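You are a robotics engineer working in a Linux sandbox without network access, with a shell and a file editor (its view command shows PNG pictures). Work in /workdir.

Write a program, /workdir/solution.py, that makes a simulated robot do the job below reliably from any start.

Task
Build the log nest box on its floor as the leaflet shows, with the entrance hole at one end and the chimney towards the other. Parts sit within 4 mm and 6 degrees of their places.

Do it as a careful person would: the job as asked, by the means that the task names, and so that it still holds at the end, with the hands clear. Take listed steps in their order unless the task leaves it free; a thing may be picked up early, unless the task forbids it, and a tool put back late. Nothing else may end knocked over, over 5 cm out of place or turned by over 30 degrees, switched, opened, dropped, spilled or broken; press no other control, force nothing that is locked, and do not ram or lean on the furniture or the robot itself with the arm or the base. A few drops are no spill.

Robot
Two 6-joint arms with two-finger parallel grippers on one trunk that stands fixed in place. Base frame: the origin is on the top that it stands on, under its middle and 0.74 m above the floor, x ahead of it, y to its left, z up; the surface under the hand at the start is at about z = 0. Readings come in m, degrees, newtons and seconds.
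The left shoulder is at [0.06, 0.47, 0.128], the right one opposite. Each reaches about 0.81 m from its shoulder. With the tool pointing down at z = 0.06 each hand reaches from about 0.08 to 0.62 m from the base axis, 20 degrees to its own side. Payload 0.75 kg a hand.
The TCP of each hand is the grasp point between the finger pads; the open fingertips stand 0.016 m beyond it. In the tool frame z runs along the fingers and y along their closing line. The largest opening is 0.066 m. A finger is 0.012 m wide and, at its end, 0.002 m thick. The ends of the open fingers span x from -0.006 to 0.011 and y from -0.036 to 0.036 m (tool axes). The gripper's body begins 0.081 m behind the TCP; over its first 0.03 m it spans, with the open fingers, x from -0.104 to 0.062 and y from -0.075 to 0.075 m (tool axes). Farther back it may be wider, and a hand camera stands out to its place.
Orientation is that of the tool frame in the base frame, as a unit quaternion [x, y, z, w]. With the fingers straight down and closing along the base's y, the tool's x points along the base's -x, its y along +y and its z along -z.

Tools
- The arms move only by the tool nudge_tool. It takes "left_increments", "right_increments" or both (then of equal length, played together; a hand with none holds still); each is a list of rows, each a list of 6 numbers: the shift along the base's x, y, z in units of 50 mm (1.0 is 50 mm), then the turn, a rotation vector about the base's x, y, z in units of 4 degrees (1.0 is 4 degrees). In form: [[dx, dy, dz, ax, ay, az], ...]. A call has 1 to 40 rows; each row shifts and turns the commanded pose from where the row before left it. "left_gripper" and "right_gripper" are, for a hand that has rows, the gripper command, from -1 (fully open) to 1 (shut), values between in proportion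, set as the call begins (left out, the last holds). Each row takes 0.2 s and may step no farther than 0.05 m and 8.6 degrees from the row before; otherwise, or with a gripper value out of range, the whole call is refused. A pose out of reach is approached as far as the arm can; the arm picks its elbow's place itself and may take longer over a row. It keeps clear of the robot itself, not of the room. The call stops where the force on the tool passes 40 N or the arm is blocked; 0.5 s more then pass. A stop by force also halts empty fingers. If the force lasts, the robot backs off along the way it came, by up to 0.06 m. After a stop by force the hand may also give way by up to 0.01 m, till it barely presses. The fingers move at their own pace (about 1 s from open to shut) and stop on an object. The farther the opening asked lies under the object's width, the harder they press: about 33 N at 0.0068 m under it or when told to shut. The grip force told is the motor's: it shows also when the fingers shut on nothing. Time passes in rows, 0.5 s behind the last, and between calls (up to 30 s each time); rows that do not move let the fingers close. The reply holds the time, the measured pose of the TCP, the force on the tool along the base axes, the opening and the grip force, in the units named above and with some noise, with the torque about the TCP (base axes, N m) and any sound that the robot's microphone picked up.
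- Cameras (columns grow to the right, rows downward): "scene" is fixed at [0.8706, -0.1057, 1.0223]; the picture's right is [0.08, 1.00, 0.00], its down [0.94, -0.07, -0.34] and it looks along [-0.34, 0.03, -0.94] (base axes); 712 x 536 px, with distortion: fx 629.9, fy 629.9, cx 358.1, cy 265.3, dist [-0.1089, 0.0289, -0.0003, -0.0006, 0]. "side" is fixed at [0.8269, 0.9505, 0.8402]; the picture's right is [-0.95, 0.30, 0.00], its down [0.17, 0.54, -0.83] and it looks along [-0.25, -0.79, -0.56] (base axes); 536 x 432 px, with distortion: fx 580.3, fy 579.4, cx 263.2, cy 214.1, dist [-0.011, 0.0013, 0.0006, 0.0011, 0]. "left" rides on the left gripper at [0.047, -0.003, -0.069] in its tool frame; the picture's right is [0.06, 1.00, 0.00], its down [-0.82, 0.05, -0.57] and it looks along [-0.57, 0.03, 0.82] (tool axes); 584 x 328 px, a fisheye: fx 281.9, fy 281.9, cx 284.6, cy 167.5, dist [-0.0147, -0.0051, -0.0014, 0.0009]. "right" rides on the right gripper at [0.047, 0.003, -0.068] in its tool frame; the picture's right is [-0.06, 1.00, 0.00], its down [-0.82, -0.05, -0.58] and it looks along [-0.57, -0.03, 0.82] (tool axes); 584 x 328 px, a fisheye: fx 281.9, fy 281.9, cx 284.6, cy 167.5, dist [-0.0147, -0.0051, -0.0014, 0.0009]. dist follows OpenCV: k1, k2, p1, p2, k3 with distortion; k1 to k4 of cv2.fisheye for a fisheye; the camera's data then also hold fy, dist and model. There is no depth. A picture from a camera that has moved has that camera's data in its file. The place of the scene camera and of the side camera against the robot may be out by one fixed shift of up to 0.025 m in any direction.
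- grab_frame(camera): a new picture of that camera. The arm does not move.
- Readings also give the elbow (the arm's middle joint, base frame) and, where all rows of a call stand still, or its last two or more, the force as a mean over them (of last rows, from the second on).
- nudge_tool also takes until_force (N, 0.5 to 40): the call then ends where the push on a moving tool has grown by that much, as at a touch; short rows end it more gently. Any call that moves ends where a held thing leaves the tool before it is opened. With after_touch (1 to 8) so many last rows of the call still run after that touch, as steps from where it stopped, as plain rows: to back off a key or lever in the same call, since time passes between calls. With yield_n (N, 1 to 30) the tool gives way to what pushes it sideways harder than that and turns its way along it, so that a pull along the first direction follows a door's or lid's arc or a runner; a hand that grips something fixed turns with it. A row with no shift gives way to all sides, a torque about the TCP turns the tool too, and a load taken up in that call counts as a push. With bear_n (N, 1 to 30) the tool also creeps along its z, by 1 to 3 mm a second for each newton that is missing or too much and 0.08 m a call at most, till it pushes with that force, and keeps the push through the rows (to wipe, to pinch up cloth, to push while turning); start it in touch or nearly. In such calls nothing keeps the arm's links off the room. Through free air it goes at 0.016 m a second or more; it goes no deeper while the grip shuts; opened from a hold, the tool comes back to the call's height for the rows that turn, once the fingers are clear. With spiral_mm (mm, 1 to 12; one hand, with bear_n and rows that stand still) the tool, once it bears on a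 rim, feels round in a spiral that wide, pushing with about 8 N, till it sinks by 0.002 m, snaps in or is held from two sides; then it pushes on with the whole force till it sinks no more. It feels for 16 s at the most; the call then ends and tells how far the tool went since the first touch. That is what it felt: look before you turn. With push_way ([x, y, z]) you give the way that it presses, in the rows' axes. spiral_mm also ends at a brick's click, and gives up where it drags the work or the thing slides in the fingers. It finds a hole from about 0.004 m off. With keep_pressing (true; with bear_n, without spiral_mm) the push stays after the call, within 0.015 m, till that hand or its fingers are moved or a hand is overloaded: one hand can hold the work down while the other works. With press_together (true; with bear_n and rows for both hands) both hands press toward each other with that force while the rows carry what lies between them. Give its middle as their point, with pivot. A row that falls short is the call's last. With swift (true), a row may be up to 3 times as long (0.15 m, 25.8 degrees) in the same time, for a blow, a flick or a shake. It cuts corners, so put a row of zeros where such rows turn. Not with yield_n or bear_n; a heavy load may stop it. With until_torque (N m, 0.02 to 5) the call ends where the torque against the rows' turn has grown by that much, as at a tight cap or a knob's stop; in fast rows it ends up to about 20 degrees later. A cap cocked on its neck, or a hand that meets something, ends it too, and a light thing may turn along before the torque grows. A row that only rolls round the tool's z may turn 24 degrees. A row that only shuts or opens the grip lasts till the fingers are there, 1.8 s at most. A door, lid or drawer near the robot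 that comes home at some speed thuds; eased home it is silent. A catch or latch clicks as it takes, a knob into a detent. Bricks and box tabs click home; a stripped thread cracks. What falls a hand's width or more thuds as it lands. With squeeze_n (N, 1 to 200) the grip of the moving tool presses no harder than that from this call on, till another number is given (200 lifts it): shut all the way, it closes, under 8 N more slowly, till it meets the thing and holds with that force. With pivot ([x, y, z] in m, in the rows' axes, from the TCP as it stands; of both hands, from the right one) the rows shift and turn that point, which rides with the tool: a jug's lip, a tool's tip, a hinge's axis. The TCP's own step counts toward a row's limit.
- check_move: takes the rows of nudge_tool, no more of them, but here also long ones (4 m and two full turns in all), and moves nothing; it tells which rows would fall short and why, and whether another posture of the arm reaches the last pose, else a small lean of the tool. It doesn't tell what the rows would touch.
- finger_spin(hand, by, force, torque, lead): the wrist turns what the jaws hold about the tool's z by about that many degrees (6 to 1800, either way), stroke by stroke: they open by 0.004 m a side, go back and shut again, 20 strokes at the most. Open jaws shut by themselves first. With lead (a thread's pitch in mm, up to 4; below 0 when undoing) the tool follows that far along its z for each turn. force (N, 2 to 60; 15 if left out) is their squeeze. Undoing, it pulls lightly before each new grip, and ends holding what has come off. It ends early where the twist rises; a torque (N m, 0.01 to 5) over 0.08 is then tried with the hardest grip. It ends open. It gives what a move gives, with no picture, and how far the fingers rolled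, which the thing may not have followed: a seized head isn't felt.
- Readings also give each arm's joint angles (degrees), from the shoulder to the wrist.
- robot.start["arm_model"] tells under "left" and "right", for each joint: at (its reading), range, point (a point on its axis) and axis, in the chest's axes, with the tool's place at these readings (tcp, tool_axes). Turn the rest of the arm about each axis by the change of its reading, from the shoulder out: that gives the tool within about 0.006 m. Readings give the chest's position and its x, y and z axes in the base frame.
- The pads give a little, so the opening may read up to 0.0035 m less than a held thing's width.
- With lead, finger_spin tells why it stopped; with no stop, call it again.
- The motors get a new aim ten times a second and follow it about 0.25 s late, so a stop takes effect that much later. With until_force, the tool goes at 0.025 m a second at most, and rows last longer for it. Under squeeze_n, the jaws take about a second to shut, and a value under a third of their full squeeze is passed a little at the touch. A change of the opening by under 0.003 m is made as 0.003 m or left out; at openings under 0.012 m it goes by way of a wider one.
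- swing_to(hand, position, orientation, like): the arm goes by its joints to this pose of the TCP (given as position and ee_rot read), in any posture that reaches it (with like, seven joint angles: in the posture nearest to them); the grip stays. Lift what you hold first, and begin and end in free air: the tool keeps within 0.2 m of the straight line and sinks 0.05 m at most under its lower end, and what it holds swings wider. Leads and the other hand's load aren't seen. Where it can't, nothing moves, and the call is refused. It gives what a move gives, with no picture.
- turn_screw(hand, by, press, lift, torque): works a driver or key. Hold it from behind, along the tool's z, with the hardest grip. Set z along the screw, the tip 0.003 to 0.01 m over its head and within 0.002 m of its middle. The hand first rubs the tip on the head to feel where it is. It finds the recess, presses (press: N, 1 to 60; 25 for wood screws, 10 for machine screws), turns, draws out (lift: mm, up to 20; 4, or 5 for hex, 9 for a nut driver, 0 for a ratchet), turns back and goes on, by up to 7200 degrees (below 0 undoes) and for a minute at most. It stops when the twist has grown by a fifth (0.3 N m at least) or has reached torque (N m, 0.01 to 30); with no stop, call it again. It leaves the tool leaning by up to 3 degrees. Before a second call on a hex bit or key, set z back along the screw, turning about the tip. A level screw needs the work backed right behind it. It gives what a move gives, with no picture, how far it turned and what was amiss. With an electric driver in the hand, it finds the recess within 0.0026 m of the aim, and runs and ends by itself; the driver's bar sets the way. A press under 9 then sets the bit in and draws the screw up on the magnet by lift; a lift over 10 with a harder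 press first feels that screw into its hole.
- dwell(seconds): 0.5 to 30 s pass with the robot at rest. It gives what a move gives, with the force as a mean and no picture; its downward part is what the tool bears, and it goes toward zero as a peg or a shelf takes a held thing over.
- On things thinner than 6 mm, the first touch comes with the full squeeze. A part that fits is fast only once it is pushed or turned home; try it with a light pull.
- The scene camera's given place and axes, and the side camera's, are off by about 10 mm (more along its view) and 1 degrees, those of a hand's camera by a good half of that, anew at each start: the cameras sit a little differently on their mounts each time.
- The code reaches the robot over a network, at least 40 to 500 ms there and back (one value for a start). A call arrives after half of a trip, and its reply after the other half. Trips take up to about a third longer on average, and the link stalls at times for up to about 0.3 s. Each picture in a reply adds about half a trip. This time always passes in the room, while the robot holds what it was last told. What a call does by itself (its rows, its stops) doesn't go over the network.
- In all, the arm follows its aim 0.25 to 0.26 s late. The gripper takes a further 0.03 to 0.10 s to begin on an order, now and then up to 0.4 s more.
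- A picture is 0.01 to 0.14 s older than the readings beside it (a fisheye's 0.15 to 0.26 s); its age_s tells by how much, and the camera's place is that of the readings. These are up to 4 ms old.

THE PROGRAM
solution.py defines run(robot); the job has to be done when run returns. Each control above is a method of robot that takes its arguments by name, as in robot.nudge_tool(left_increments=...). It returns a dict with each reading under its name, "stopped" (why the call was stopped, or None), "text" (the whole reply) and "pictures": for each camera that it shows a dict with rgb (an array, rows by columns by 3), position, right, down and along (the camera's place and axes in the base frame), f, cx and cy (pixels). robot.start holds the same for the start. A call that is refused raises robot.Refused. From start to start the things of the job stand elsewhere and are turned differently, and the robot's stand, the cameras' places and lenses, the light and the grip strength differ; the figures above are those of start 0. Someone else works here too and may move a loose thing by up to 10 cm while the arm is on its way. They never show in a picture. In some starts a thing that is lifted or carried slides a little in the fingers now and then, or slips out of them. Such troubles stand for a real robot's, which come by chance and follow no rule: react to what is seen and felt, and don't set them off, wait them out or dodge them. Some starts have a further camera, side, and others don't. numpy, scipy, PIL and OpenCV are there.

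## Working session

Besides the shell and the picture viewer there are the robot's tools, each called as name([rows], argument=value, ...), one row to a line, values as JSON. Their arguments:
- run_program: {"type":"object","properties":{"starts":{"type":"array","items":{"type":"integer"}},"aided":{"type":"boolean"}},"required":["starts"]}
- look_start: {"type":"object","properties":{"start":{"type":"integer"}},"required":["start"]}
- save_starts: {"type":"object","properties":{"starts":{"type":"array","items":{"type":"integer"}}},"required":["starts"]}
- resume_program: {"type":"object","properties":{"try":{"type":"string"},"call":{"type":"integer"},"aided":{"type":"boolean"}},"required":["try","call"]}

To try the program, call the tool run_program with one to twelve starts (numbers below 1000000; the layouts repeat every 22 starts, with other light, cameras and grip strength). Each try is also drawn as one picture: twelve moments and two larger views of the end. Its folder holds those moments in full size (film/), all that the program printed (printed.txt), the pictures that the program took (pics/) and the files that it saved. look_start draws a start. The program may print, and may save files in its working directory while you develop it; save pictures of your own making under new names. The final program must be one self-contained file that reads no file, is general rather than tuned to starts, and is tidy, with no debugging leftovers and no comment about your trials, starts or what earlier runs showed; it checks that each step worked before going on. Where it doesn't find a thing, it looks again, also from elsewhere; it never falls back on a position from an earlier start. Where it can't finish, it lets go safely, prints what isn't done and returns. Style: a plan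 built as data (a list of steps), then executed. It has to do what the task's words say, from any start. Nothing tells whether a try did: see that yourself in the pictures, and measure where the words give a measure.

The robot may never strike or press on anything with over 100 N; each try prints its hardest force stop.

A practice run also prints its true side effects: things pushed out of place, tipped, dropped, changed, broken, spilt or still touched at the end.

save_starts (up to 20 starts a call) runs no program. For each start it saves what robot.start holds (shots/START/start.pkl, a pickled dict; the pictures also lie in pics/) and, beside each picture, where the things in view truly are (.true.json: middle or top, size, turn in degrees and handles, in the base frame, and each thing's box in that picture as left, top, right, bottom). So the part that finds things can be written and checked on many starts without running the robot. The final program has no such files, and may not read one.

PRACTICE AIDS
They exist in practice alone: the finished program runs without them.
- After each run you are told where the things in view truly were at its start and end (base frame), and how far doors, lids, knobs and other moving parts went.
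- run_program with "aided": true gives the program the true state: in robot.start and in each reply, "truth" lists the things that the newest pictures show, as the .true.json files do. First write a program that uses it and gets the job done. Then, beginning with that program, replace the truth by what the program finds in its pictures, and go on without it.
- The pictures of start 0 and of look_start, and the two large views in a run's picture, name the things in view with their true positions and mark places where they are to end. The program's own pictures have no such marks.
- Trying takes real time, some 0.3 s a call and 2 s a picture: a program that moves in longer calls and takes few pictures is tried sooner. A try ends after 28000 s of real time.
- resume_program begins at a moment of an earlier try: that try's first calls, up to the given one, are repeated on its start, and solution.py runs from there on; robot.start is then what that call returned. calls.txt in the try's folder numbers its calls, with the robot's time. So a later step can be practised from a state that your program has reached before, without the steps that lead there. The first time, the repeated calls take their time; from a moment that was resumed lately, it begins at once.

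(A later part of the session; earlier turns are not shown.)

```bash
cd /workdir; cat src/a_geometry.py; cat dev/dims.py; cat dev/vis0.py
```

```text
import itertools
from dataclasses import dataclass, field

import cv2
import numpy as np
from scipy.spatial import ConvexHull
from scipy.spatial.transform import Rotation

MM = 0.001
DEG = np.pi / 180


# ---------------------------------------------------------------- rigid poses (4 x 4 matrices)

def pose(position=(0, 0, 0), rotation=None):
    T = np.eye(4)
    T[:3, 3] = position
    if rotation is not None:
        T[:3, :3] = rotation
    return T


def turn(axis, degrees):
    """The pose that turns about the x, y or z axis."""
    i, j = {"x": (1, 2), "y": (2, 0), "z": (0, 1)}[axis]
    c, s = np.cos(degrees * DEG), np.sin(degrees * DEG)
    T = np.eye(4)
    T[i, i], T[i, j], T[j, i], T[j, j] = c, -s, s, c
    return T


def shift(x=0.0, y=0.0, z=0.0):
    return pose((x, y, z))


def inverse(T):
    return pose(-T[:3, :3].T @ T[:3, 3], T[:3, :3].T)


def apply(T, points):
    return points @ T[:3, :3].T + T[:3, 3]


def unit(v):
    return v / np.maximum(np.linalg.norm(v, axis=-1, keepdims=True), 1e-12)


def moved(T, step):
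    """T after a shift and a turn about its own origin, both given in the base axes."""
    return pose(T[:3, 3] + step[:3], cv2.Rodrigues(np.array(step[3:], float))[0] @ T[:3, :3])


def gap(T, origin):
    """The step for which moved(origin, step) is T."""
    rotation = Rotation.from_matrix(T[:3, :3] @ origin[:3, :3].T).as_rotvec()
    return np.concatenate([T[:3, 3] - origin[:3, 3], rotation])


def distance(T, other):
    """Metres and degrees between two poses."""
    step = gap(T, other)
    return np.linalg.norm(step[:3]), np.linalg.norm(step[3:]) / DEG


def heading(T):
    return np.arctan2(T[1, 0], T[0, 0]) / DEG


def cross_matrix(v):
    return np.array([[0, -v[2], v[1]], [v[2], 0, -v[0]], [-v[1], v[0], 0]])
D=dict(Lh=83,W=11,H=11.5,ch=3.5,n0=43,n1=69,neck=7.5,ec=2,bc=1.5,slab=18,sillx=56,F=94,
 gH=76,gEnd=19,slotw=9.5,slotz=60,gnotch=4,gfoot=4,holez=32,holer=13,ringr=18,
 pL=78,pc=6,pw=8,pcw=12,
 rL=90,rW=95,rH=72,rt=5,bw=13,bz0=72,bz1=96,bL=90,pegx=45,pegw=4.5,pegh=16,
 cw=13,cH=17,chole=6)
D.update(tn=8,tf=-2,tz=18,tt=1.5,nx=21,ny=6,ox=21,oy=23,fx=-18,fy=5,bx=22,bz=-50,br=8,by0=6,by1=24,kx=19,Bx=165,By=440,rW=98,rH=74,bz0=74,bz1=100,rL=88,bL=88)
exec(open('/workdir/src/a_geometry.py').read())
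exec(open('/workdir/dev/dims.py').read())
RED,WHITE,FLOOR,BOARD,TABLE,PINE,SLATE,STONE,BLACK,OTHER,FINGER=range(11)
def box(x0,x1,y0,y1,z0,z1): return np.array(list(itertools.product((x0,x1),(y0,y1),(z0,z1))),float)
def ring(x,w,h,c,z0=None):
    p=[(x,sy*a,sz*b) for sy in(-1,1) for sz in(-1,1) for a,b in((w,h-c),(w-c,h))]
    p=np.array(p,float)
    if z0 is not None: p=np.vstack([p[p[:,2]>0],[(x,w,z0),(x,-w,z0)]])
    return p
def prism_y(pts,w): return np.array([(x,y,z) for x,z in pts for y in(-w,w)],float)
def prism_x(pts,x0,x1): return np.array([(x,y,z) for y,z in pts for x in(x0,x1)],float)
def mirror(b): return [(c,v*[-1,1,1]) for c,v in b]
def log_b(d,z0=None):
    g=type('g',(),d)
    body=np.vstack([ring(s*(g.n0-g.bc),g.W,g.H,g.ch,z0) for s in(-1,1)]+[ring(s*g.n0,g.W-g.bc,g.H-g.bc,g.ch-.586*g.bc,z0) for s in(-1,1)])
    cap=np.vstack([ring(g.n1,g.W,g.H,g.ch,z0),ring(g.Lh-g.ec,g.W,g.H,g.ch,z0),ring(g.Lh,g.W-g.ec,g.H-g.ec,g.ch-.586*g.ec,z0)])
    e=[(WHITE,cap),(RED,box(g.n0-g.bc,g.n1,-g.W,g.W,-g.neck if z0 is None else z0,g.neck))]
    return [(RED,body)]+e+mirror(e)
def bodies(kind,d):
    g=type('g',(),d)
    if kind=='log': b=log_b(d)
    if kind=='floor':
        b=[(FLOOR,box(-g.F,g.F,-g.F,g.F,0,g.slab))]
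        for s in(-1,1): b+=[(c,v+[0,s*g.sillx,g.slab]) for c,v in log_b(d,0)]
    if kind in('gable','entrance'):
        e=[(RED,prism_y([(g.slotw,g.gnotch),(g.Lh,g.gnotch),(g.Lh,g.gEnd),(g.slotw,g.gH)],g.W)),(WHITE,box(g.n1,g.Lh,-g.W,g.W,0,g.gfoot))]
        b=e+mirror(e)+[(RED,box(-g.n0,g.n0,-g.W,g.W,0,g.gnotch)),(RED,box(-g.slotw,g.slotw,-g.W,g.W,g.gnotch,g.slotz))]
        if kind=='entrance':
            a=np.arange(16)*np.pi/8
            b+=[(WHITE,prism_y(zip(g.ringr*np.cos(a),g.holez+g.ringr*np.sin(a)),g.W+.4)),(OTHER,prism_y(zip(g.holer*np.cos(a),g.holez+g.holer*np.sin(a)),g.W+.5))]
    if kind=='pole':
        e=[(PINE,box(g.pL-g.pc,g.pL,-g.pcw,g.pcw,-g.pw,g.pw))]
        b=e+mirror(e)+[(PINE,box(-g.pL+g.pc,g.pL-g.pc,-g.pw,g.pw,-g.pw,g.pw))]
    if kind=='roof':
        n=np.array([g.rH,g.rW])/np.hypot(g.rH,g.rW)*g.rt
        s=prism_x([(0,g.rH),(g.rW,0),(g.rW+n[0],n[1]),(n[0],g.rH+n[1])],-g.rL,g.rL)
        b=[(SLATE,s),(SLATE,s*[1,-1,1]),(WHITE,box(-g.bL,g.bL,-g.bw,g.bw,g.bz0,g.bz1)),(PINE,box(g.pegx-g.pegw,g.pegx+g.pegw,-g.pegw,g.pegw,g.bz1,g.bz1+g.pegh))]
    if kind=='chimney':
        b=[(STONE,box(-g.cw,g.cw,-g.cw,g.cw,-g.cH,g.cH)),(BLACK,box(-g.chole,g.chole,-g.chole,g.chole,-g.cH-.1,g.cH+.1))]
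    if kind in('fa','fb'):
        sg=1 if kind=='fa' else -1
        w=np.array([(g.tn,0,g.tz),(g.tf,0,g.tz),(g.tn,g.tt,g.tz),(g.tf,g.tt,g.tz),(g.nx,g.ny,-50),(g.ox,g.oy,-50),(g.fx,g.fy,-50),(g.fx,g.oy,-50)])
        a=np.arange(12)*np.pi/6
        bump=np.array([(g.bx+g.br*np.cos(t),y,g.bz+g.br*np.sin(t)) for t in a for y in(g.by0,g.by1)])
        b=[(FINGER,v*[1,sg,1]) for v in(w,bump,box(-20,g.kx,g.by0,g.by1,-90,-50))]
    if kind=='board': b=[(BOARD,box(-d.get('Bx',165),d.get('Bx',165),-d.get('By',440),d.get('By',440),-12,0))]
    return [(c,v*MM) for c,v in b]

class Shape:
    def __init__(s,bodies,spacing=0.001):
        s.bodies=bodies; planes=[]; S=[]; off=0
        for colour,v in bodies:
            hull=ConvexHull(v); eq=hull.equations
            _,first,face=np.unique(np.round(eq*[1,1,1,100],4)+0.0,axis=0,return_index=True,return_inverse=True)
            planes.append(eq[first])
            for f,(tri,nb) in enumerate(zip(hull.simplices,hull.neighbors)):
                for k in range(3):
                    if nb[k]>f and eq[f,:3]@eq[nb[k],:3]<0.999:
                        i,j=np.delete(tri,k); L=np.linalg.norm(v[i]-v[j]); n=max(1,int(L/spacing))
                        for m in range(n): S.append((i+off,j+off,(m+.5)/n,m+1,*eq[f,:3],*eq[nb[k],:3],min(m+.5,n-m-.5)*L/n))
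            off+=len(v)
        K=max(map(len,planes))
        s.planes=np.array([np.vstack([p,np.repeat(p[:1],K-len(p),0)]) for p in planes])
        s.colours=np.array([c for c,v in bodies]); s.V=np.vstack([v for c,v in bodies])
        s.lo,s.hi=s.V.min(0),s.V.max(0)
        S=np.array(S); s.i,s.j,s.t,s.m=S[:,0].astype(int),S[:,1].astype(int),S[:,2:3],S[:,3].astype(int)
        s.points=s.V[s.i]*(1-s.t)+s.V[s.j]*s.t; s.tangents=unit(s.V[s.j]-s.V[s.i]); s.n1,s.n2=S[:,4:7],S[:,7:10]; s.inset=S[:,10]
    def cast(s,o,d):
        with np.errstate(divide='ignore',invalid='ignore'):
            a,b=(s.lo-o)/d,(s.hi-o)/d
            idx=np.flatnonzero(np.maximum(np.minimum(a,b).max(1),0)<=np.maximum(a,b).min(1))
            slope=(d[idx]@s.planes[...,:3].reshape(-1,3).T).reshape(len(idx),*s.planes.shape[:2])
            t=-(s.planes[...,:3]@o+s.planes[...,3])/slope
        tin=np.where(slope<0,t,-np.inf).max(2); tout=np.where(slope>0,t,np.inf).min(2)
        tin=np.where((tin<tout)&(tin>0),tin,np.inf)
        body=tin.argmin(1) if len(idx) else np.zeros(0,int)
        return idx,tin[np.arange(len(idx)),body],s.colours[body]

class Cam:
    def __init__(s,p):
        s.rgb=p['rgb']; s.h,s.w=s.rgb.shape[:2]; s.f=np.array([p['f'],p.get('fy',p['f'])]); s.c=np.array([p['cx'],p['cy']])
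        s.k=np.array(p['dist']); s.fish=p['model']=='fisheye'
        s.T0=pose(p['position'],Rotation.from_matrix(np.column_stack([p['right'],p['down'],p['along']])).as_matrix()); s.T=s.T0.copy()
        s.img=s.rgb.astype(np.float32)
    def proj(s,X):
        k=s.k
        if s.fish:
            r=np.maximum(np.hypot(X[:,0],X[:,1]),1e-9); a=np.arctan2(r,X[:,2]); b=a*a
            return X[:,:2]*(a*(1+b*(k[0]+b*(k[1]+b*(k[2]+b*k[3]))))/r)[:,None]*s.f+s.c
        x,y=(X[:,:2]/np.maximum(X[:,2:],1e-3)).T; b=x*x+y*y; g=1+b*(k[0]+b*(k[1]+b*k[4]))
        return np.column_stack([x*g+2*k[2]*x*y+k[3]*(b+2*x*x),y*g+k[2]*(b+2*y*y)+2*k[3]*x*y])*s.f+s.c
    def rays(s,u):
        K=np.array([[s.f[0],0,s.c[0]],[0,s.f[1],s.c[1]],[0,0,1]]); u=np.array(u,float).reshape(-1,1,2)
        p=cv2.fisheye.undistortPoints(u,K,s.k) if s.fish else cv2.undistortPoints(u,K,s.k)
        return unit(np.column_stack([p.reshape(-1,2),np.ones(len(u))]))
    def sample(s,img,u):
        sh=u.shape[:-1]; m=u.reshape(sh[0],-1,2).astype(np.float32)
        return cv2.remap(img,m,None,cv2.INTER_LINEAR,borderMode=cv2.BORDER_REPLICATE).reshape(*sh,-1)

def cast(things,o,d):
    depth=np.full(len(d),np.inf); col=np.full(len(d),OTHER); who=np.full(len(d),-1)
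    with np.errstate(divide='ignore'): t=-o[2]/d[:,2]
    depth[t>0]=t[t>0]; col[t>0]=TABLE
    for n,(sh,T) in enumerate(things):
        R=T[:3,:3]; idx,t,c=sh.cast((o-T[:3,3])@R,d@R); m=t<depth[idx]; idx=idx[m]
        depth[idx]=t[m]; col[idx]=c[m]; who[idx]=n
    return depth,col,who

def edges(cam,things,px=5,allv=False):
    o=cam.T[:3,3]; Ti=inverse(cam.T); P=[];Tn=[];W=[];I=[]
    for n,(sh,T) in enumerate(things):
        ol=(o-T[:3,3])@T[:3,:3]; v=ol-sh.points; r=np.linalg.norm(v,axis=1)
        st=np.maximum(1,np.round(px*r/cam.f[0]/0.001)).astype(int)
        m=(((v*sh.n1).sum(1)>0)|((v*sh.n2).sum(1)>0))&((sh.m+st//2)%st==0)
        if not allv: m&=sh.inset>r/cam.f[0]*1.2
        idx=np.flatnonzero(m); P.append(apply(T,sh.points[idx])); Tn.append(sh.tangents[idx]@T[:3,:3].T); W.append(np.full(len(idx),n)); I.append(idx)
    P,Tn,W,I=map(np.concatenate,(P,Tn,W,I))
    X=apply(Ti,P); u=cam.proj(X)
    m=(X[:,2]>0.3*np.linalg.norm(X,axis=1))&(u[:,0]>3)&(u[:,0]<cam.w-4)&(u[:,1]>3)&(u[:,1]<cam.h-4)
    if cam.fish: m&=np.linalg.norm(u-cam.c,axis=1)<275
    P,Tn,W,I,u=P[m],Tn[m],W[m],I[m],u[m]
    r=np.linalg.norm(P-o,axis=1); d=(P-o)/r[:,None]; side=unit(np.cross(d,Tn))/cam.f[0]
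    da,ca,wa=cast(things,o,d-.02*side); db,cb,wb=cast(things,o,d+.02*side)
    vis=(np.minimum(da,db)>r-0.0007)
    if allv: return u[vis],(ca!=cb)[vis]
    m=vis&(ca!=cb)
    P,Tn,W,I,u,d,side,ca,cb,r=[a[m] for a in(P,Tn,W,I,u,d,side,ca,cb,r)]
    m=(cast(things,o,d-2.5*side)[1]==ca)&(cast(things,o,d+2.5*side)[1]==cb)
    P,Tn,W,I,u,d,side,ca,cb,r=[a[m] for a in(P,Tn,W,I,u,d,side,ca,cb,r)]
    t=unit(cam.proj(apply(Ti,P+1e-5*Tn))-u); n=np.column_stack([-t[:,1],t[:,0]])
    e=((cam.proj(apply(Ti,P+side*r[:,None]*.01))-u)*n).sum(1)/.01
    n*=np.sign(e)[:,None]
    g=side*(cam.f[0]**2*np.abs(e)/r)[:,None]
    return dict(P=P,W=W,I=I,u=u,n=n,g=g,a=ca,b=cb)

def overlay(cam,things,s=2,flip=True):
    im=cv2.resize(np.ascontiguousarray(cam.rgb[...,::-1]),None,fx=s,fy=s,interpolation=cv2.INTER_CUBIC)
    u,k=edges(cam,things,px=3,allv=True)
    for (x,y),kk in zip((u+.5)*s-.5,k): cv2.circle(im,(int(x*16),int(y*16)),10,(0,255,0) if kk else (255,255,0),-1,cv2.LINE_AA,4)
    return np.ascontiguousarray(im[::-1,::-1]) if flip and cam.fish else im
import json,glob,pickle
def from_truth(truth,S):
    out=[]
    for t in truth:
        k={'notched log':'log','entrance gable':'entrance','plain gable':'gable','ridge pole':'pole','nest box floor':'floor'}.get(t['name'])
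        if not k: continue
        c=np.array(t['centre']); y=t['yaw']
        if k in('pole','floor'): y+=90
        if k in('floor','gable','entrance'): c[2]=t['foot_top_z'][0]
        if k=='log' and c[2]==.024: c[2]=.0235
        out.append((k,shift(*c)@turn('z',y)))
    return out
COL=np.array([[.8,-.1,.17,.1],[.03,-.05,.06,.07],[.15,-.17,.06,.07],[.24,-.19,.07,.07],[-.25,-.2,.1,.1],[.2,-.38,.11,.15],[.01,.03,.06,.08],[.03,-.05,.06,.07],[0,0,.15,.15],[0,0,9,9],[.03,-.03,.1,.1]])
LUM=np.array([[20,120],[120,255],[60,200],[40,140],[70,220],[90,255],[30,120],[55,220],[0,70],[0,255],[15,95]])
def match(rgb,c):
    rgb=rgb+4; a=np.log(rgb[...,0]/rgb[...,1]); b=np.log(rgb[...,2]/rgb[...,1]); l=np.log(rgb[...,1])
    m=COL[c]; lo=np.log(LUM[c]+4.)
    d=((a-m[...,0])/m[...,2])**2+((b-m[...,1])/m[...,3])**2+(np.maximum(0,np.maximum(lo[...,0]-l,l-lo[...,1]))/.15)**2
    return 1/(1+d/6)**2
def search(cam,E,R):
    s=np.arange(-R-3,R+3.1); t=E['n'][:,::-1]*[1,-1]
    pts=E['u'][:,None]+s[None,:,None]*E['n'][:,None]
    p=sum(cam.sample(cam.img,pts+k*t[:,None]) for k in(-1,0,1))/3
    A=(p[:,:-6]+p[:,1:-5])/2; B=(p[:,5:-1]+p[:,6:])/2
    fit=match(A,E['a'][:,None])*match(B,E['b'][:,None])
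    way=unit(B-A); gr=(p[:,2:]-p[:,:-2])
    g0,g1,g2=[(gr[:,k:k+2*R+1]*way).sum(2) for k in(1,2,3)]
    sc=np.sqrt(fit)*np.minimum(g1,40)/40*((g1>=g0)&(g1>g2))*np.exp(-.5*(s[3:-3]/(R+1))**2)
    k=sc.argmax(1); i=np.arange(len(k))
    w=way[i,k]; win=p[i[:,None],k[:,None]+np.arange(7)]; pr=(win*w[:,None]).sum(2)
    d=np.maximum(np.diff(pr,axis=1),0)**2
    off=(d*(np.arange(6)-2.5)).sum(1)/(d.sum(1)+1e-6)
    ok=(sc[i,k]>.06)&(fit[i,k]>.02)
    return s[3:-3][k]+off,ok,np.minimum(1,sc[i,k]*2.5)
def coarse(cam,things,rng=7):
    E=edges(cam,things,px=9); m=(E['a']==RED)|(E['b']==RED)
    if m.sum()<10: return
    E={k:v[m] for k,v in E.items()}
    red=cv2.GaussianBlur(match(cam.img,RED).astype(np.float32),(0,0),2)
    sg=np.where(E['a']==RED,-1,1)[:,None]
    ra=cam.rays(E['u']+3*sg*E['n']); rb=cam.rays(E['u']-3*sg*E['n'])
    st=3/cam.f[0]; g=np.arange(-rng*DEG,rng*DEG,st)
    C=np.array(list(itertools.product(g,g,np.arange(-6,7,2)*DEG if cam.fish else [0])))
    Rm=Rotation.from_rotvec(C).as_matrix()
    def look(r): return cam.sample(red,cam.proj((r@Rm).reshape(-1,3)).reshape(len(C),-1,2))[...,0].mean(1)
    sc=look(ra)-look(rb); b=sc.argmax()
    cam.T[:3,:3]=cam.T[:3,:3]@Rm[b]
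    return sc[b]
def fitcam(cam,things,Rs=(12,9,6,4,3,2,2),use=None):
    for R in Rs:
        E=edges(cam,things); r,ok,w=search(cam,E,R)
        if use is not None: ok&=np.isin(E['W'],use)
        J=-np.hstack([E['g'],np.cross(E['P']-cam.T[:3,3],E['g'])])[ok]; r=r[ok]; w=w[ok]
        L=np.diag(1/np.array([.03]*3+[5*DEG]*3)**2); e=gap(cam.T,cam.T0); x=np.zeros(6)
        for c in(R,R/2,max(R/4,.5),max(R/4,.5)):
            ww=w/(1+((r-J@x)/c)**2)
            x=np.linalg.solve(J.T@(J*ww[:,None])+L,J.T@(ww*r)-L@e)
        cam.T=moved(cam.T,x)
    return len(E['u']),ok.sum(),np.median(np.abs(r-J@x))
```

```bash
cd /workdir; cat dev/ba.py dev/kin0.py dev/base0.py dev/base1.py dev/t6.py dev/show.py dev/up.py; cat solution.py | tail -40
```

```text
exec(open('/workdir/dev/vis0.py').read()); exec(open('/workdir/dev/kin0.py').read())
np.set_printoptions(linewidth=200,suppress=True,precision=2)
import os
KINDS='log floor gable entrance pole roof chimney board fa fb'.split()
def build(D): return {k:Shape(bodies(k,D)) for k in KINDS}
def verts(k,D): return np.vstack([v for c,v in bodies(k,D)])
class V: pass
def things(v,S,worlds,mounts):
    th=[(S[k],T) for k,T in worlds[v.run]]
    if v.c.fish:
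        T=v.c.T@inverse(mounts[v.key]); th+=[(S['fa'],T@shift(y=v.w/2)),(S['fb'],T@shift(y=-v.w/2))]
    return th
def ba(views,D,worlds,mounts,nominal,free,Rs,fingers_only=False):
    for R in Rs:
        S=build(D); dV={k:np.array([(verts(k,{**D,p:D[p]+.01})-verts(k,D))/.01 for p in free]) for k in KINDS}
        cols={}; n=len(free)
        for run,W in worlds.items():
            for i,(k,T) in enumerate(W):
                if k in('roof','chimney','board','gable') and not fingers_only: cols[run,i]=n; n+=3
        for k in mounts: cols[k]=n; n+=6
        H=np.zeros((n,n)); b=np.zeros(n); back=[]; res=[]
        for v in views:
            th=things(v,S,worlds,mounts); kinds=[k for k,T in worlds[v.run]]+['fa','fb']; nw=len(worlds[v.run])
            E=edges(v.c,th); fin=E['W']>=nw
            if fingers_only: E['a'][E['a']!=FINGER]=OTHER; E['b'][E['b']!=FINGER]=OTHER
            r,ok,w=search(v.c,E,R)
            if fingers_only: ok&=fin
            J=np.zeros((len(r),n)); Jc=-np.hstack([E['g'],np.cross(E['P']-v.c.T[:3,3],E['g'])]); Jc[fin]=0
            for i,(sh,T) in enumerate(th):
                m=E['W']==i; I=E['I'][m]; d=dV[kinds[i]]; dP=d[:,sh.i[I]]*(1-sh.t[I])+d[:,sh.j[I]]*sh.t[I]
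                J[m,:len(free)]=(dP*(E['g'][m]@T[:3,:3])).sum(2).T
                if (v.run,i) in cols: c=cols[v.run,i]; J[m,c:c+2]=E['g'][m,:2]; J[m,c+2]=np.cross(E['P'][m]-T[:3,3],E['g'][m])[:,2]
                if i>=nw: c=cols[v.key]; g=E['g'][m]@T[:3,:3]; J[m,c:c+6]=-np.hstack([g,np.cross((E['P'][m]-v.c.T[:3,3])@T[:3,:3],g)])
            J,Jc,r,w=J[ok],Jc[ok],r[ok],w[ok]/(1+(r[ok]/max(R/3,.6))**2); res.append(r)
            A=np.linalg.inv(Jc.T@(Jc*w[:,None])+np.diag([1e5]*3+[1e3]*3)); B=Jc.T@(J*w[:,None]); bc=Jc.T@(w*r)
            H+=J.T@(J*w[:,None])-B.T@A@B; b+=J.T@(w*r)-B.T@A@bc; back.append((A,B,bc))
        H[np.arange(n),np.arange(n)]+=[.5]*len(free)+[1e3]*(n-len(free))
        for k in mounts:
            c=cols[k]; L=np.diag(1/np.array([.003]*3+[.5*DEG]*3)**2)*4; H[c:c+6,c:c+6]+=L; b[c:c+6]-=L@gap(mounts[k],nominal[k[1]])
        x=np.linalg.solve(H,b)
        for i,p in enumerate(free): D[p]+=x[i]
        for k,c in cols.items():
            if k in mounts: mounts[k]=moved(mounts[k],x[c:c+6])
            else: kk,T=worlds[k[0]][k[1]]; worlds[k[0]][k[1]]=(kk,moved(T,np.array([x[c],x[c+1],0,0,0,x[c+2]])))
        for v,(A,B,bc) in zip(views,back): v.c.T=moved(v.c.T,A@(bc-B@x))
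        r=np.concatenate(res); print(R,len(r),np.median(abs(r)).round(3),flush=True)
    print({p:round(float(D[p]),1) for p in free})
def world_of(s,S):
    truth=json.load(open(f'shots/{s}/pics/000_scene.true.json'))['things']
    W=from_truth(truth,S); Tp=[T for k,T in W if k=='pole'][0]; Tp=Tp@turn('z',180*(Tp[0,0]<0))
    return W+[('board',Tp@shift(.075,-.192,-.008)),('roof',Tp@shift(0,.143,-.008)@turn('z',180))]
class Chain:
    def __init__(s,start,side):
        m=start['arm_model'][side]; P=np.array(m['point'])+start['chest position']; tcp=np.array(m['tcp'])+start['chest position']
        s.sh=P[1]; s.L=[np.linalg.norm(P[3]-P[1]),np.linalg.norm(P[5]-P[3]),np.linalg.norm(tcp-P[5])]
    def ik(s,T):
        w=T[:3,3]-s.L[2]*T[:3,2]-s.sh; D=np.linalg.norm(w); a,b=s.L[:2]
        if D>a+b-1e-4: return None
        q1=np.arctan2(w[1],w[0]); e=np.arctan2(np.hypot(w[0],w[1]),w[2])
        u=e-np.arccos((a*a+D*D-b*b)/(2*a*D)); f=e+np.arccos((b*b+D*D-a*a)/(2*b*D))
        M=(turn('y',-f/DEG)@turn('z',-q1/DEG)@T)
        return np.array([q1,u,f-u,np.arctan2(M[1,2],M[0,2]),np.arccos(np.clip(M[2,2],-1,1)),np.arctan2(M[2,1],-M[2,0])])
    def frames(s,q):
        q=q/DEG; A=pose(s.sh)@turn('z',q[0]); B=A@turn('y',q[1]); C=B@shift(z=s.L[0])@turn('y',q[2]); D=C@shift(z=s.L[1])@turn('z',q[3]); E=D@turn('y',q[4]); F=E@turn('z',q[5])@shift(z=s.L[2])
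        return A,B,C,D,E,F
    def fk(s,q): return s.frames(q)[-1]
    def jac(s,q,p=None):
        F=s.frames(q); p=F[-1][:3,3] if p is None else p
        ax=[f[:3,k] for f,k in zip(F,(2,1,1,2,1,2))]
        return np.array([np.concatenate([np.cross(a,p-f[:3,3]),a]) for a,f in zip(ax,F)]).T
def hand(x,y,z,yaw=0,lean=0,roll=0): return shift(x,y,z)@turn('z',yaw)@turn('x',roll)@turn('y',180-lean)
def toolT(r,h): return pose(r[h+'_position'],Rotation.from_quat(r[h+'_ee_rot']).as_matrix())
import numpy as np, pickle, time, os, sys
from scipy.spatial.transform import Rotation as Rot
DOWN=np.array([[-1.,0,0],[0,1,0],[0,0,-1]])
def rz(a): return Rot.from_euler('z',a,degrees=True).as_matrix()
def ry(a): return Rot.from_euler('y',a,degrees=True).as_matrix()
def rx(a): return Rot.from_euler('x',a,degrees=True).as_matrix()
def tool(yaw,lean=0,roll=0): return rz(yaw)@rx(roll)@ry(-lean)@DOWN
LOG=[]
class Arm:
    def __init__(s,robot,h):
        s.robot,s.h=robot,h; s.read(robot.start); s.cp,s.cR=s.p.copy(),s.R.copy()
    def read(s,r):
        s.r=r; s.p=np.array(r[s.h+'_position']); s.R=Rot.from_quat(r[s.h+'_ee_rot']).as_matrix()
    def go(s,p,R,step=0.03,grip=None,hold=0,**k):
        p=np.array(p,float); d=p-s.cp; w=Rot.from_matrix(R@s.cR.T).as_rotvec(degrees=True)
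        n=int(max(1,np.ceil(np.linalg.norm(d)/step),np.ceil(np.linalg.norm(w)/7)))
        rows=[list(d/n/0.05)+list(w/n/4)]*n+[[0]*6]*hold
        a={s.h+'_increments':rows}
        if grip is not None: a[s.h+'_gripper']=grip
        t=time.time()
        r=s.robot.nudge_tool(**a,**k); s.cp,s.cR=p,R; s.read(r)
        print(s.h,'t=%.2f'%r['time'],'real %.1f'%(time.time()-t),'cmd',p.round(4),'err',((s.p-p)*1e3).round(1),Rot.from_matrix(s.R@R.T).as_rotvec(degrees=True).round(1),'F',r[s.h+'_contact_force'],'w',r[s.h+'_width'],r['stopped'],list(r.get('pictures',{})))
        return r
    def shot(s,tag,cam=None):
        t=time.time()
        r=s.robot.grab_frame(camera=cam or s.h); LOG.append((tag,r)); print('shot',tag,'real %.1f'%(time.time()-t),list(r['pictures']))
        return r
def save(): pickle.dump(LOG,open('log.pkl','wb'))
import pickle,time
LOG=[]
class Arm:
    def __init__(s,robot,h):
        s.robot,s.h=robot,h; s.ch=Chain(robot.start,h); s.r=robot.start; s.T=toolT(s.r,h); s.cmd=s.T.copy()
    def play(s,path,grip=None,hold=0,**k):
        rows=[]
        for T in path: g=gap(T,s.cmd); rows.append(list(g[:3]/.05)+list(g[3:]/DEG/4)); s.cmd=T
        rows+=[[0]*6]*hold
        while rows:
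            a={s.h+'_increments':rows[:40]}; rows=rows[40:]
            if grip is not None: a[s.h+'_gripper']=grip
            s.r=s.robot.nudge_tool(**a,**k)
        s.T=toolT(s.r,s.h); LOG.append(dict(h=s.h,cmd=s.cmd,r={k:v for k,v in s.r.items() if k not in('text','truth')}))
        if s.r['stopped']: print('STOP',s.r['stopped'])
    def go(s,T,**k):
        a,b=s.ch.ik(s.cmd),s.ch.ik(T)
        for n in range(1,200):
            path=[s.ch.fk(a+(b-a)*i/n) for i in range(n+1)]
            d=np.array([distance(p,q) for p,q in zip(path,path[1:])]).max(0)
            if d[0]<.04 and d[1]<8: break
        s.play(path[1:],**k)
    def shot(s,cam=None):
        r=s.robot.grab_frame(camera=cam or s.h); LOG[-1].setdefault('pics',{}).update(r['pictures'])
def save(robot): pickle.dump((robot.start,LOG),open('log.pkl','wb'))
exec(open('/workdir/dev/ba.py').read())
S=build(D); views=[]; worlds={}; mounts={}; nominal={}
def add(run,h,p,w):
    v=V(); v.run=run; v.key=(run,h); v.c=Cam(p); v.w=w; views.append(v); mounts.setdefault(v.key,nominal[h].copy()); return v
for s in range(40):
    st=pickle.load(open(f'shots/{s}/start.pkl','rb')); worlds[s]=[]
    for h in('left','right'):
        M=inverse(toolT(st,h))@Cam(st['pictures'][h]).T0; nominal.setdefault(h,M)
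        if distance(M,nominal[h])[0]>.0004: print(s,h,gap(M,nominal[h])[:3]*1e3)
        add(s,h,st['pictures'][h],.066)
for s in (2,7,10,13,21,22):
    st,LOG=pickle.load(open(f'runs/005_start{s}/log.pkl','rb'))
    for h in('left','right'):
        for e in [e for e in LOG if h in e.get('pics',{})][:10]: add(s,h,e['pics'][h],e['r'][h+'_width'])
free='tn tf tz tt nx ny ox oy fx fy bx bz br by0 by1 kx'.split()
ba(views,D,worlds,mounts,nominal,free,(20,16,12,9,6,4,3,2,2),True)
G=np.array([gap(M,nominal[k[1]]) for k,M in mounts.items()])*([1e3]*3+[1/DEG]*3); print(G.mean(0),G.std(0),abs(G).max(0)); print(G[:16])
S=build(D); pickle.dump((D,mounts,nominal),open('dev/fing.pkl','wb'))
cv2.imwrite('v/a.png',np.vstack([np.hstack([overlay(views[k].c,things(views[k],S,worlds,mounts),1.6) for k in r]) for r in((0,1),(90,91),(112,113))]))
import pickle,cv2,numpy as np,sys
L=dict(pickle.load(open(sys.argv[1]+'/log.pkl','rb')))
s=float(sys.argv[2]); nc=int(sys.argv[3])
ims=[]
for t in sys.argv[4:]:
    im=np.ascontiguousarray(list(L[t]['pictures'].values())[0]['rgb'][::-1,::-1,::-1])
    im=cv2.resize(im,None,fx=s,fy=s,interpolation=cv2.INTER_CUBIC); cv2.putText(im,t,(5,25),0,.8,(0,255,255),2); ims.append(im)
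while len(ims)%nc: ims.append(ims[0]*0)
cv2.imwrite('/workdir/v/a.png',np.vstack([np.hstack(ims[i:i+nc]) for i in range(0,len(ims),nc)]))
import sys,cv2
a=sys.argv
im=cv2.imread(a[1]); x0,y0,x1,y1=map(int,a[2:6]); s=float(a[6])
cv2.imwrite(a[7] if len(a)>7 else '/workdir/v/a.png',cv2.resize(im[y0:y1,x0:x1],None,fx=s,fy=s,interpolation=cv2.INTER_CUBIC))
        for T in path: g=gap(T,s.cmd); rows.append(list(g[:3]/.05)+list(g[3:]/DEG/4)); s.cmd=T
        rows+=[[0]*6]*hold
        while rows:
            a={s.h+'_increments':rows[:40]}; rows=rows[40:]
            if grip is not None: a[s.h+'_gripper']=grip
            s.r=s.robot.nudge_tool(**a,**k)
        s.T=toolT(s.r,s.h); LOG.append(dict(h=s.h,cmd=s.cmd,r={k:v for k,v in s.r.items() if k not in('text','truth')}))
        if s.r['stopped']: print('STOP',s.r['stopped'])
    def go(s,T,**k):
        a,b=s.ch.ik(s.cmd),s.ch.ik(T)
        for n in range(1,200):
            path=[s.ch.fk(a+(b-a)*i/n) for i in range(n+1)]
            d=np.array([distance(p,q) for p,q in zip(path,path[1:])]).max(0)
            if d[0]<.04 and d[1]<8: break
        s.play(path[1:],**k)
    def shot(s,cam=None):
        r=s.robot.grab_frame(camera=cam or s.h); LOG[-1].setdefault('pics',{}).update(r['pictures'])
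def save(robot): pickle.dump((robot.start,LOG),open('log.pkl','wb'))
def run(robot):
    np.set_printoptions(linewidth=200,suppress=True,precision=2)
    R=Arm(robot,'right'); L=Arm(robot,'left')
    L.go(hand(.36,.55,.25,0,0))
    T0=hand(.44,-.07,.13,0,20); R.go(T0,hold=2,grip=-1)
    def rep(tag):
        g=gap(R.T,T0); c=gap(R.cmd,T0); print('%-6s %5.1f'%(tag,R.r['time']),'cmd',' '.join('%5.1f'%v for v in c[:3]*1e3),'| at',' '.join('%5.1f'%v for v in g[:3]*1e3),'|',' '.join('%5.2f'%v for v in g[3:]/DEG),'| dq',' '.join('%5.2f'%v for v in (R.ch.ik(R.T)-R.ch.ik(R.cmd))/DEG),R.r['right_contact_force'])
    rep('go')
    for i in range(2): R.play([],hold=1); rep('zero')
    R.play([],hold=15); rep('zero15')
    R.r=robot.dwell(seconds=5); R.T=toolT(R.r,'right'); rep('dwell')
    for ax in (0,2):
        for sg in (1,-1):
            for i in range(7):
                d=np.zeros(6); d[ax]=sg*.0015; R.play([moved(R.cmd,d)]); rep('xyz'[ax])
    for d in (.02,-.02,.02,-.02):
        R.play([shift(z=d*(i+1)/4)@R.cmd for i in range(4)]); rep('bigz')
    for amp in (8,5):
        C=R.cmd; q=R.ch.ik(C)
        R.play([R.ch.fk(q+np.array([.4,1,-1,.5,.5,.5])*DEG*1.2*(1-i/amp)*(-1)**i) for i in range(amp+1)]); rep('dither')
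        R.play([],hold=1); rep('zero')
    save(robot)
```

View /workdir/start0/pics/000_scene.png

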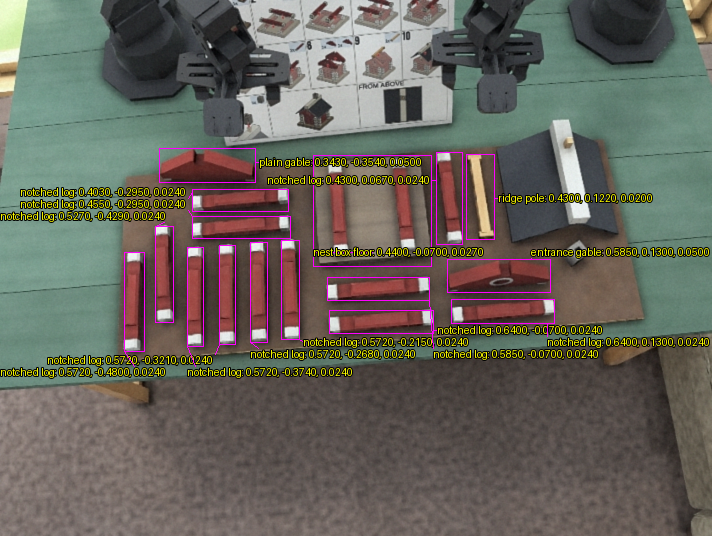

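View /workdir/start0/pics/000_side.png

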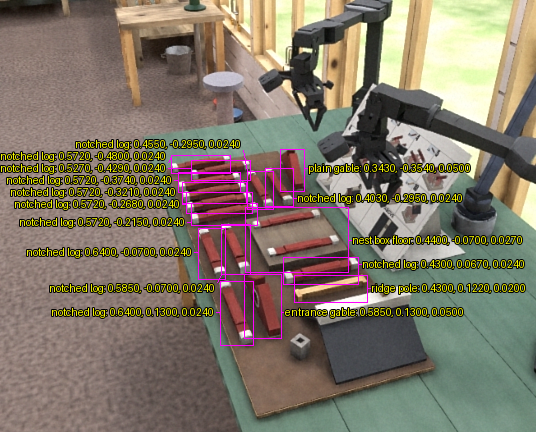

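```bash
cd /workdir; cat dev/t5.py; cat dev/t3.py | head -30; cat runs/006_start7/printed.txt | cut -c1-150
```

```text
exec(open('/workdir/dev/vis0.py').read())
np.set_printoptions(linewidth=200,suppress=True,precision=2)
S={k:Shape(bodies(k,D)) for k in 'log floor gable entrance pole roof chimney board'.split()}
def stats(c,th):
    g=np.array([(x,y) for x in range(4,c.w-4,3) for y in range(4,c.h-4,3)],float)
    d=c.rays(g)@c.T[:3,:3].T; col=cast(th,c.T[:3,3],d)[1]
    p=c.img[g[:,1].astype(int),g[:,0].astype(int)]+4; f=np.column_stack([np.log(p[:,0]/p[:,1]),np.log(p[:,2]/p[:,1]),p[:,1]-4])
    ok=np.ones(len(g),bool)
    if c.fish: ok=(g[:,1]<95)|(abs(g[:,0]-285)<70)
    return [np.median(f[ok&(col==k)],0) if (ok&(col==k)).sum()>5 else np.full(3,np.nan) for k in(RED,WHITE,FLOOR,BOARD,PINE,SLATE)]
A=[];out={}
for s in range(40):
    st=pickle.load(open(f'shots/{s}/start.pkl','rb')); truth=json.load(open(f'shots/{s}/pics/000_scene.true.json'))['things']
    W=from_truth(truth,S); use=np.arange(len(W)); Tp=[T for k,T in W if k=='pole'][0]; Tp=Tp@turn('z',180*(Tp[0,0]<0))
    W+=[('board',Tp@shift(.075,-.192,-.008)),('roof',Tp@shift(0,.14,-.008))]
    th=[(S[k],T) for k,T in W]
    for cam in('scene','side','left','right'):
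        c=Cam(st['pictures'][cam]); sc=coarse(c,th,7 if c.fish else 4)
        if sc is None: continue
        q=fitcam(c,th,use=use); a=np.array(stats(c,th)); e=gap(c.T,c.T0)
        if q[1]>250: A.append(a); out[s,cam]=c.T
        if cam=='scene': print(s,q[1],round(q[2],2),(e[:3]*1e3).round(0),(e[3:]/DEG).round(1),a[0],a[1],a[3])
A=np.array(A); print(len(A))
for k,n in enumerate('RED WHITE FLOOR BOARD PINE SLATE'.split()):
    print(n,np.nanpercentile(A[:,k],[2,50,98],axis=0).T.ravel(),'rel board',np.nanpercentile(A[:,k,:2]-A[:,3,:2],[2,50,98],axis=0).T.ravel(),np.nanpercentile(A[:,k,2]/A[:,3,2],[2,50,98]))
pickle.dump(out,open('dev/startcams.pkl','wb'))
exec(open('/workdir/dev/vis0.py').read())
from scipy.optimize import least_squares
def toolT(r,h): return pose(r[h+'_position'],Rotation.from_quat(r[h+'_ee_rot']).as_matrix())
for h in('left','right'):
    Ms=[]
    for s in range(40):
        st=pickle.load(open(f'shots/{s}/start.pkl','rb')); Ms.append(inverse(toolT(st,h))@Cam(st['pictures'][h]).T0)
    G=np.array([gap(M,Ms[0]) for M in Ms]); print(h,(G.std(0)*[1e3,1e3,1e3,57,57,57]).round(2)); print(np.mean(Ms,0).round(4))
M=np.mean(Ms,0); c=Cam(st['pictures']['right'])
w={'a':.066,'b':.0495,'c':.0324,'d':.0166,'e':0}
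pts={'tipn':[('a',-1,193,114),('b',-1,214,111),('c',-1,238,109),('d',-1,261,107),('a',1,379,102),('b',1,356,102),('c',1,333,102.5),('d',1,310,103)],
'tipf':[('a',-1,198,136),('b',-1,219,135),('c',-1,241,133),('a',1,376,123),('b',1,354,125),('c',1,331,127)],
'valley':[('a',-1,88,186),('b',-1,116,182),('c',-1,159,180),('d',-1,201,179),('a',1,488,162),('b',1,456,164),('c',1,415,167),('d',1,372,170)],
'bumpin':[('a',-1,24,225),('c',-1,90,228),('d',-1,140,230),('e',-1,218,235),('a',1,558,200),('c',1,484,215),('d',1,428,220),('e',1,344,230)],
'bumpout':[('c',-1,18,215),('d',-1,43,220),('e',-1,82,225),('c',1,564,195),('d',1,537,205),('e',1,492,208)],
'basein':[('a',-1,30,263),('b',-1,61,268),('c',-1,101,278),('d',-1,150,282),('a',1,547,242),('b',1,522,253),('c',1,478,263),('d',1,424,276)],
'baseout':[('c',-1,28,263),('d',-1,55,267),('e',-1,97,277),('c',1,561,237),('d',1,532,245),('e',1,487,262)],
'win':[('a',-1,177,154),('b',-1,201,153),('c',-1,226,151),('d',-1,252,149),('a',1,398,141),('b',1,373,142),('c',1,347,144)]}
for k,v in pts.items():
    def f(x): return np.concatenate([c.proj(apply(inverse(M),np.array([[x[0],sg*(x[1]+w[a]/2)+x[3],x[2]]])))[0]-(u,vv) for a,sg,u,vv in v])
    r=least_squares(f,[0.01,0,-.02,0]); print(k,(r.x*1e3).round(1),np.abs(r.fun).max().round(1))
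# far edge + outer ridge rays
for name,v in {'far':[('a',-1,152,327),('c',-1,208,327),('d',-1,238,327),('a',1,437,327),('c',1,379,327),('d',1,350,327)]}.items():
    for a,sg,u,vv in v:
        d=M[:3,:3]@c.rays([(u,vv)])[0]; t=(sg*w[a]/2+0.0013-M[1,3])/d[1]; print(name,a,((M[:3,3]+t*d)*1e3).round(1))
go       6.0 cmd   0.0   0.0  -0.0 | at  -1.3  -6.0  -6.4 | -0.47  0.30  0.03 | dq -0.29 -0.68  2.31 -0.10 -1.12  0.01 [-6.7, -8.6, -0.5]
zero     6.8 cmd   0.0   0.0  -0.0 | at  -1.2  -5.9  -6.3 | -0.36  0.19  0.05 | dq -0.28 -0.76  2.47 -0.13 -1.34  0.06 [-6.6, -8.5, -1.3]
zero     7.5 cmd   0.0   0.0  -0.0 | at  -1.2  -5.8  -6.3 | -0.36  0.19  0.05 | dq -0.28 -0.75  2.44 -0.13 -1.33  0.07 [-6.4, -7.3, -0.8]
zero15  11.1 cmd   0.0   0.0  -0.0 | at  -0.8  -5.2  -5.9 | -0.25  0.19  0.07 | dq -0.30 -0.67  2.23 -0.05 -1.30  0.00 [-2.8, -2.5, -0.3]
dwell   16.7 cmd   0.0   0.0  -0.0 | at  -0.7  -4.9  -6.1 | -0.25  0.08  0.07 | dq -0.25 -0.64  2.25 -0.16 -1.40  0.10 [-2.0, -3.3, 0.1]
x       17.5 cmd   1.5   0.0  -0.0 | at  -0.7  -4.9  -6.1 | -0.25  0.08  0.07 | dq -0.12 -0.86  2.61 -0.20 -1.50  0.28 [-4.7, -5.9, 0.1]
x       18.3 cmd   3.0   0.0  -0.0 | at  -0.2  -4.4  -5.5 | -0.23  0.08 -0.04 | dq  0.01 -0.92  2.61 -0.23 -1.39  0.50 [-6.4, -7.0, -0.9]
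x       19.0 cmd   4.5   0.0  -0.0 | at   1.0  -2.6  -5.8 | -0.23 -0.04 -0.04 | dq  0.19 -0.69  2.30 -0.36 -1.32  0.69 [-7.6, -9.4, -1.9]
x       19.8 cmd   6.0   0.0  -0.0 | at   2.0  -2.2  -5.2 | -0.23 -0.04 -0.04 | dq  0.26 -0.71  2.23 -0.36 -1.21  0.73 [-8.2, -9.0, -2.2]
x       20.6 cmd   7.5   0.0  -0.0 | at   3.6  -2.6  -5.9 | -0.32 -0.04 -0.17 | dq  0.26 -0.68  2.30 -0.45 -1.21  0.88 [-8.2, -8.9, -2.0]
x       21.4 cmd   9.0   0.0  -0.0 | at   4.1  -1.7  -5.3 | -0.23 -0.04 -0.04 | dq  0.38 -0.77  2.34 -0.39 -1.24  0.86 [-8.0, -9.1, -2.3]
x       22.2 cmd  10.5   0.0  -0.0 | at   6.1  -1.3  -4.3 | -0.21 -0.04 -0.15 | dq  0.36 -0.64  1.94 -0.37 -0.96  0.88 [-8.8, -9.2, -2.7]
x       23.0 cmd   9.0   0.0  -0.0 | at   6.4  -1.4  -4.2 | -0.21 -0.04 -0.15 | dq  0.20 -0.40  1.50 -0.32 -0.82  0.66 [-1.2, -2.2, -0.4]
x       23.7 cmd   7.5   0.0  -0.0 | at   6.5  -1.3  -4.3 | -0.21 -0.04 -0.15 | dq  0.07 -0.14  1.07 -0.28 -0.69  0.47 [1.8, 2.5, 1.4]
x       24.5 cmd   6.0   0.0  -0.0 | at   6.5  -1.3  -4.3 | -0.21 -0.04 -0.15 | dq -0.06  0.09  0.69 -0.24 -0.58  0.29 [2.0, 2.9, 1.8]
x       25.3 cmd   4.5   0.0  -0.0 | at   5.4  -1.1  -5.5 | -0.21  0.08 -0.15 | dq -0.12  0.27  0.59 -0.14 -0.60  0.23 [4.7, 4.4, 2.3]
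x       26.1 cmd   3.0   0.0  -0.0 | at   3.8  -1.8  -8.3 | -0.43  0.30 -0.19 | dq -0.17  0.45  0.76 -0.10 -0.65  0.23 [6.8, 6.5, 1.3]
x       26.9 cmd   1.5   0.0  -0.0 | at   2.4  -2.6 -11.8 | -0.79  0.55 -0.14 | dq -0.23  0.74  0.89 -0.11 -0.66  0.12 [8.0, 8.9, 1.2]
x       27.7 cmd   0.0   0.0  -0.0 | at   0.2  -1.4 -12.2 | -0.81  0.55 -0.03 | dq -0.09  0.86  0.77 -0.12 -0.63  0.14 [9.0, 10.0, 1.6]
z       28.5 cmd   0.0   0.0   1.5 | at   0.0  -1.6 -12.1 | -0.90  0.66 -0.16 | dq -0.09  0.96  0.83 -0.11 -0.63  0.28 [6.8, 6.8, -1.1]
z       29.3 cmd   0.0   0.0   3.0 | at  -0.4  -2.2 -12.6 | -1.13  0.66 -0.20 | dq -0.04  0.99  1.17 -0.29 -0.77  0.44 [3.8, 4.0, -1.5]
z       30.2 cmd   0.0   0.0   4.5 | at  -0.4  -2.2 -12.3 | -1.02  0.66 -0.18 | dq -0.06  0.95  1.48 -0.24 -1.13  0.49 [4.3, 5.0, -1.5]
z       30.9 cmd   0.0   0.0   6.0 | at  -0.8  -3.2 -10.0 | -1.02  0.66 -0.18 | dq -0.10  0.67  1.79 -0.24 -1.18  0.47 [4.7, 6.1, -1.5]
z       31.8 cmd   0.0   0.0   7.5 | at  -1.3  -4.0  -8.5 | -1.33  0.77 -0.35 | dq -0.06  0.72  1.69 -0.35 -0.75  0.58 [-1.0, -1.8, -3.5]
z       32.6 cmd   0.0   0.0   9.0 | at  -1.5  -3.6  -7.3 | -1.33  0.77 -0.35 | dq -0.01  0.76  1.68 -0.36 -0.77  0.63 [-0.6, -0.8, -4.1]
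z       33.4 cmd   0.0   0.0  10.5 | at  -1.9  -3.5  -6.7 | -1.35  0.89 -0.24 | dq -0.01  0.77  1.81 -0.26 -0.85  0.53 [0.1, 1.7, -4.5]
z       34.2 cmd   0.0   0.0   9.0 | at  -1.7  -3.1  -6.4 | -1.24  0.77 -0.22 | dq  0.01  0.71  1.59 -0.27 -0.74  0.49 [5.1, 6.1, -1.4]
z       35.0 cmd   0.0   0.0   7.5 | at  -1.4  -2.7  -6.4 | -1.13  0.66 -0.20 | dq  0.02  0.67  1.39 -0.29 -0.66  0.46 [4.8, 5.3, -0.8]
z       35.7 cmd   0.0   0.0   6.0 | at  -0.7  -1.8  -5.9 | -0.90  0.55 -0.16 | dq -0.00  0.69  0.99 -0.21 -0.56  0.36 [7.1, 9.1, 0.6]
z       36.5 cmd   0.0   0.0   4.5 | at  -0.6  -1.6  -6.2 | -0.81  0.42 -0.03 | dq  0.01  0.58  0.98 -0.24 -0.62  0.25 [7.4, 8.7, 0.7]
z       37.3 cmd   0.0   0.0   3.0 | at  -0.6  -1.3  -6.8 | -0.81  0.42 -0.03 | dq  0.03  0.61  0.75 -0.23 -0.43  0.21 [6.8, 9.5, 2.0]
z       38.1 cmd   0.0   0.0   1.5 | at  -0.5  -1.1  -7.2 | -0.72  0.30  0.11 | dq  0.03  0.51  0.75 -0.24 -0.49  0.10 [6.2, 7.8, 1.1]
z       38.9 cmd   0.0   0.0  -0.0 | at  -0.4  -1.1  -7.6 | -0.60  0.19  0.13 | dq  0.03  0.37  0.78 -0.26 -0.56  0.10 [5.8, 7.3, 2.2]
bigz    40.3 cmd   0.0   0.0  20.0 | at  -1.5  -3.3   2.4 | -1.35  0.66 -0.24 | dq  0.04  0.67  2.10 -0.47 -1.15  0.68 [-0.2, -0.3, -3.6]
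bigz    41.6 cmd   0.0   0.0  -0.0 | at  -0.2  -0.2  -6.0 | -0.42  0.08  0.39 | dq  0.04  0.30  0.63 -0.19 -0.62 -0.16 [4.7, 5.4, 1.6]
bigz    43.0 cmd   0.0   0.0  20.0 | at  -1.7  -3.9   2.2 | -1.47  0.77 -0.26 | dq  0.01  0.66  2.13 -0.44 -1.03  0.63 [-0.8, 0.2, -3.2]
bigz    44.4 cmd   0.0   0.0  -0.0 | at  -0.5  -0.7  -6.8 | -0.51  0.08  0.26 | dq  0.07  0.28  0.82 -0.29 -0.67  0.04 [6.0, 6.6, 0.9]
dither  46.8 cmd   0.0   0.0  -0.0 | at  -3.7  -2.3 -11.6 | -1.08  0.66  0.16 | dq  0.21  0.29  1.59 -0.21 -0.58  0.26 [-1.2, -1.1, -1.8]
zero    47.6 cmd   0.0   0.0  -0.0 | at  -3.4  -1.9 -11.4 | -0.96  0.55  0.18 | dq  0.22  0.28  1.59 -0.24 -0.73  0.29 [2.9, 4.4, -0.6]
dither  49.3 cmd   0.0   0.0  -0.0 | at  -3.3  -2.1 -10.6 | -0.96  0.55  0.18 | dq  0.19  0.23  1.52 -0.23 -0.62  0.23 [1.5, 2.4, -0.8]
zero    50.1 cmd   0.0   0.0  -0.0 | at  -3.2  -2.1 -10.5 | -0.96  0.55  0.18 | dq  0.18  0.25  1.48 -0.22 -0.60  0.22 [0.6, 1.1, -1.2]
```

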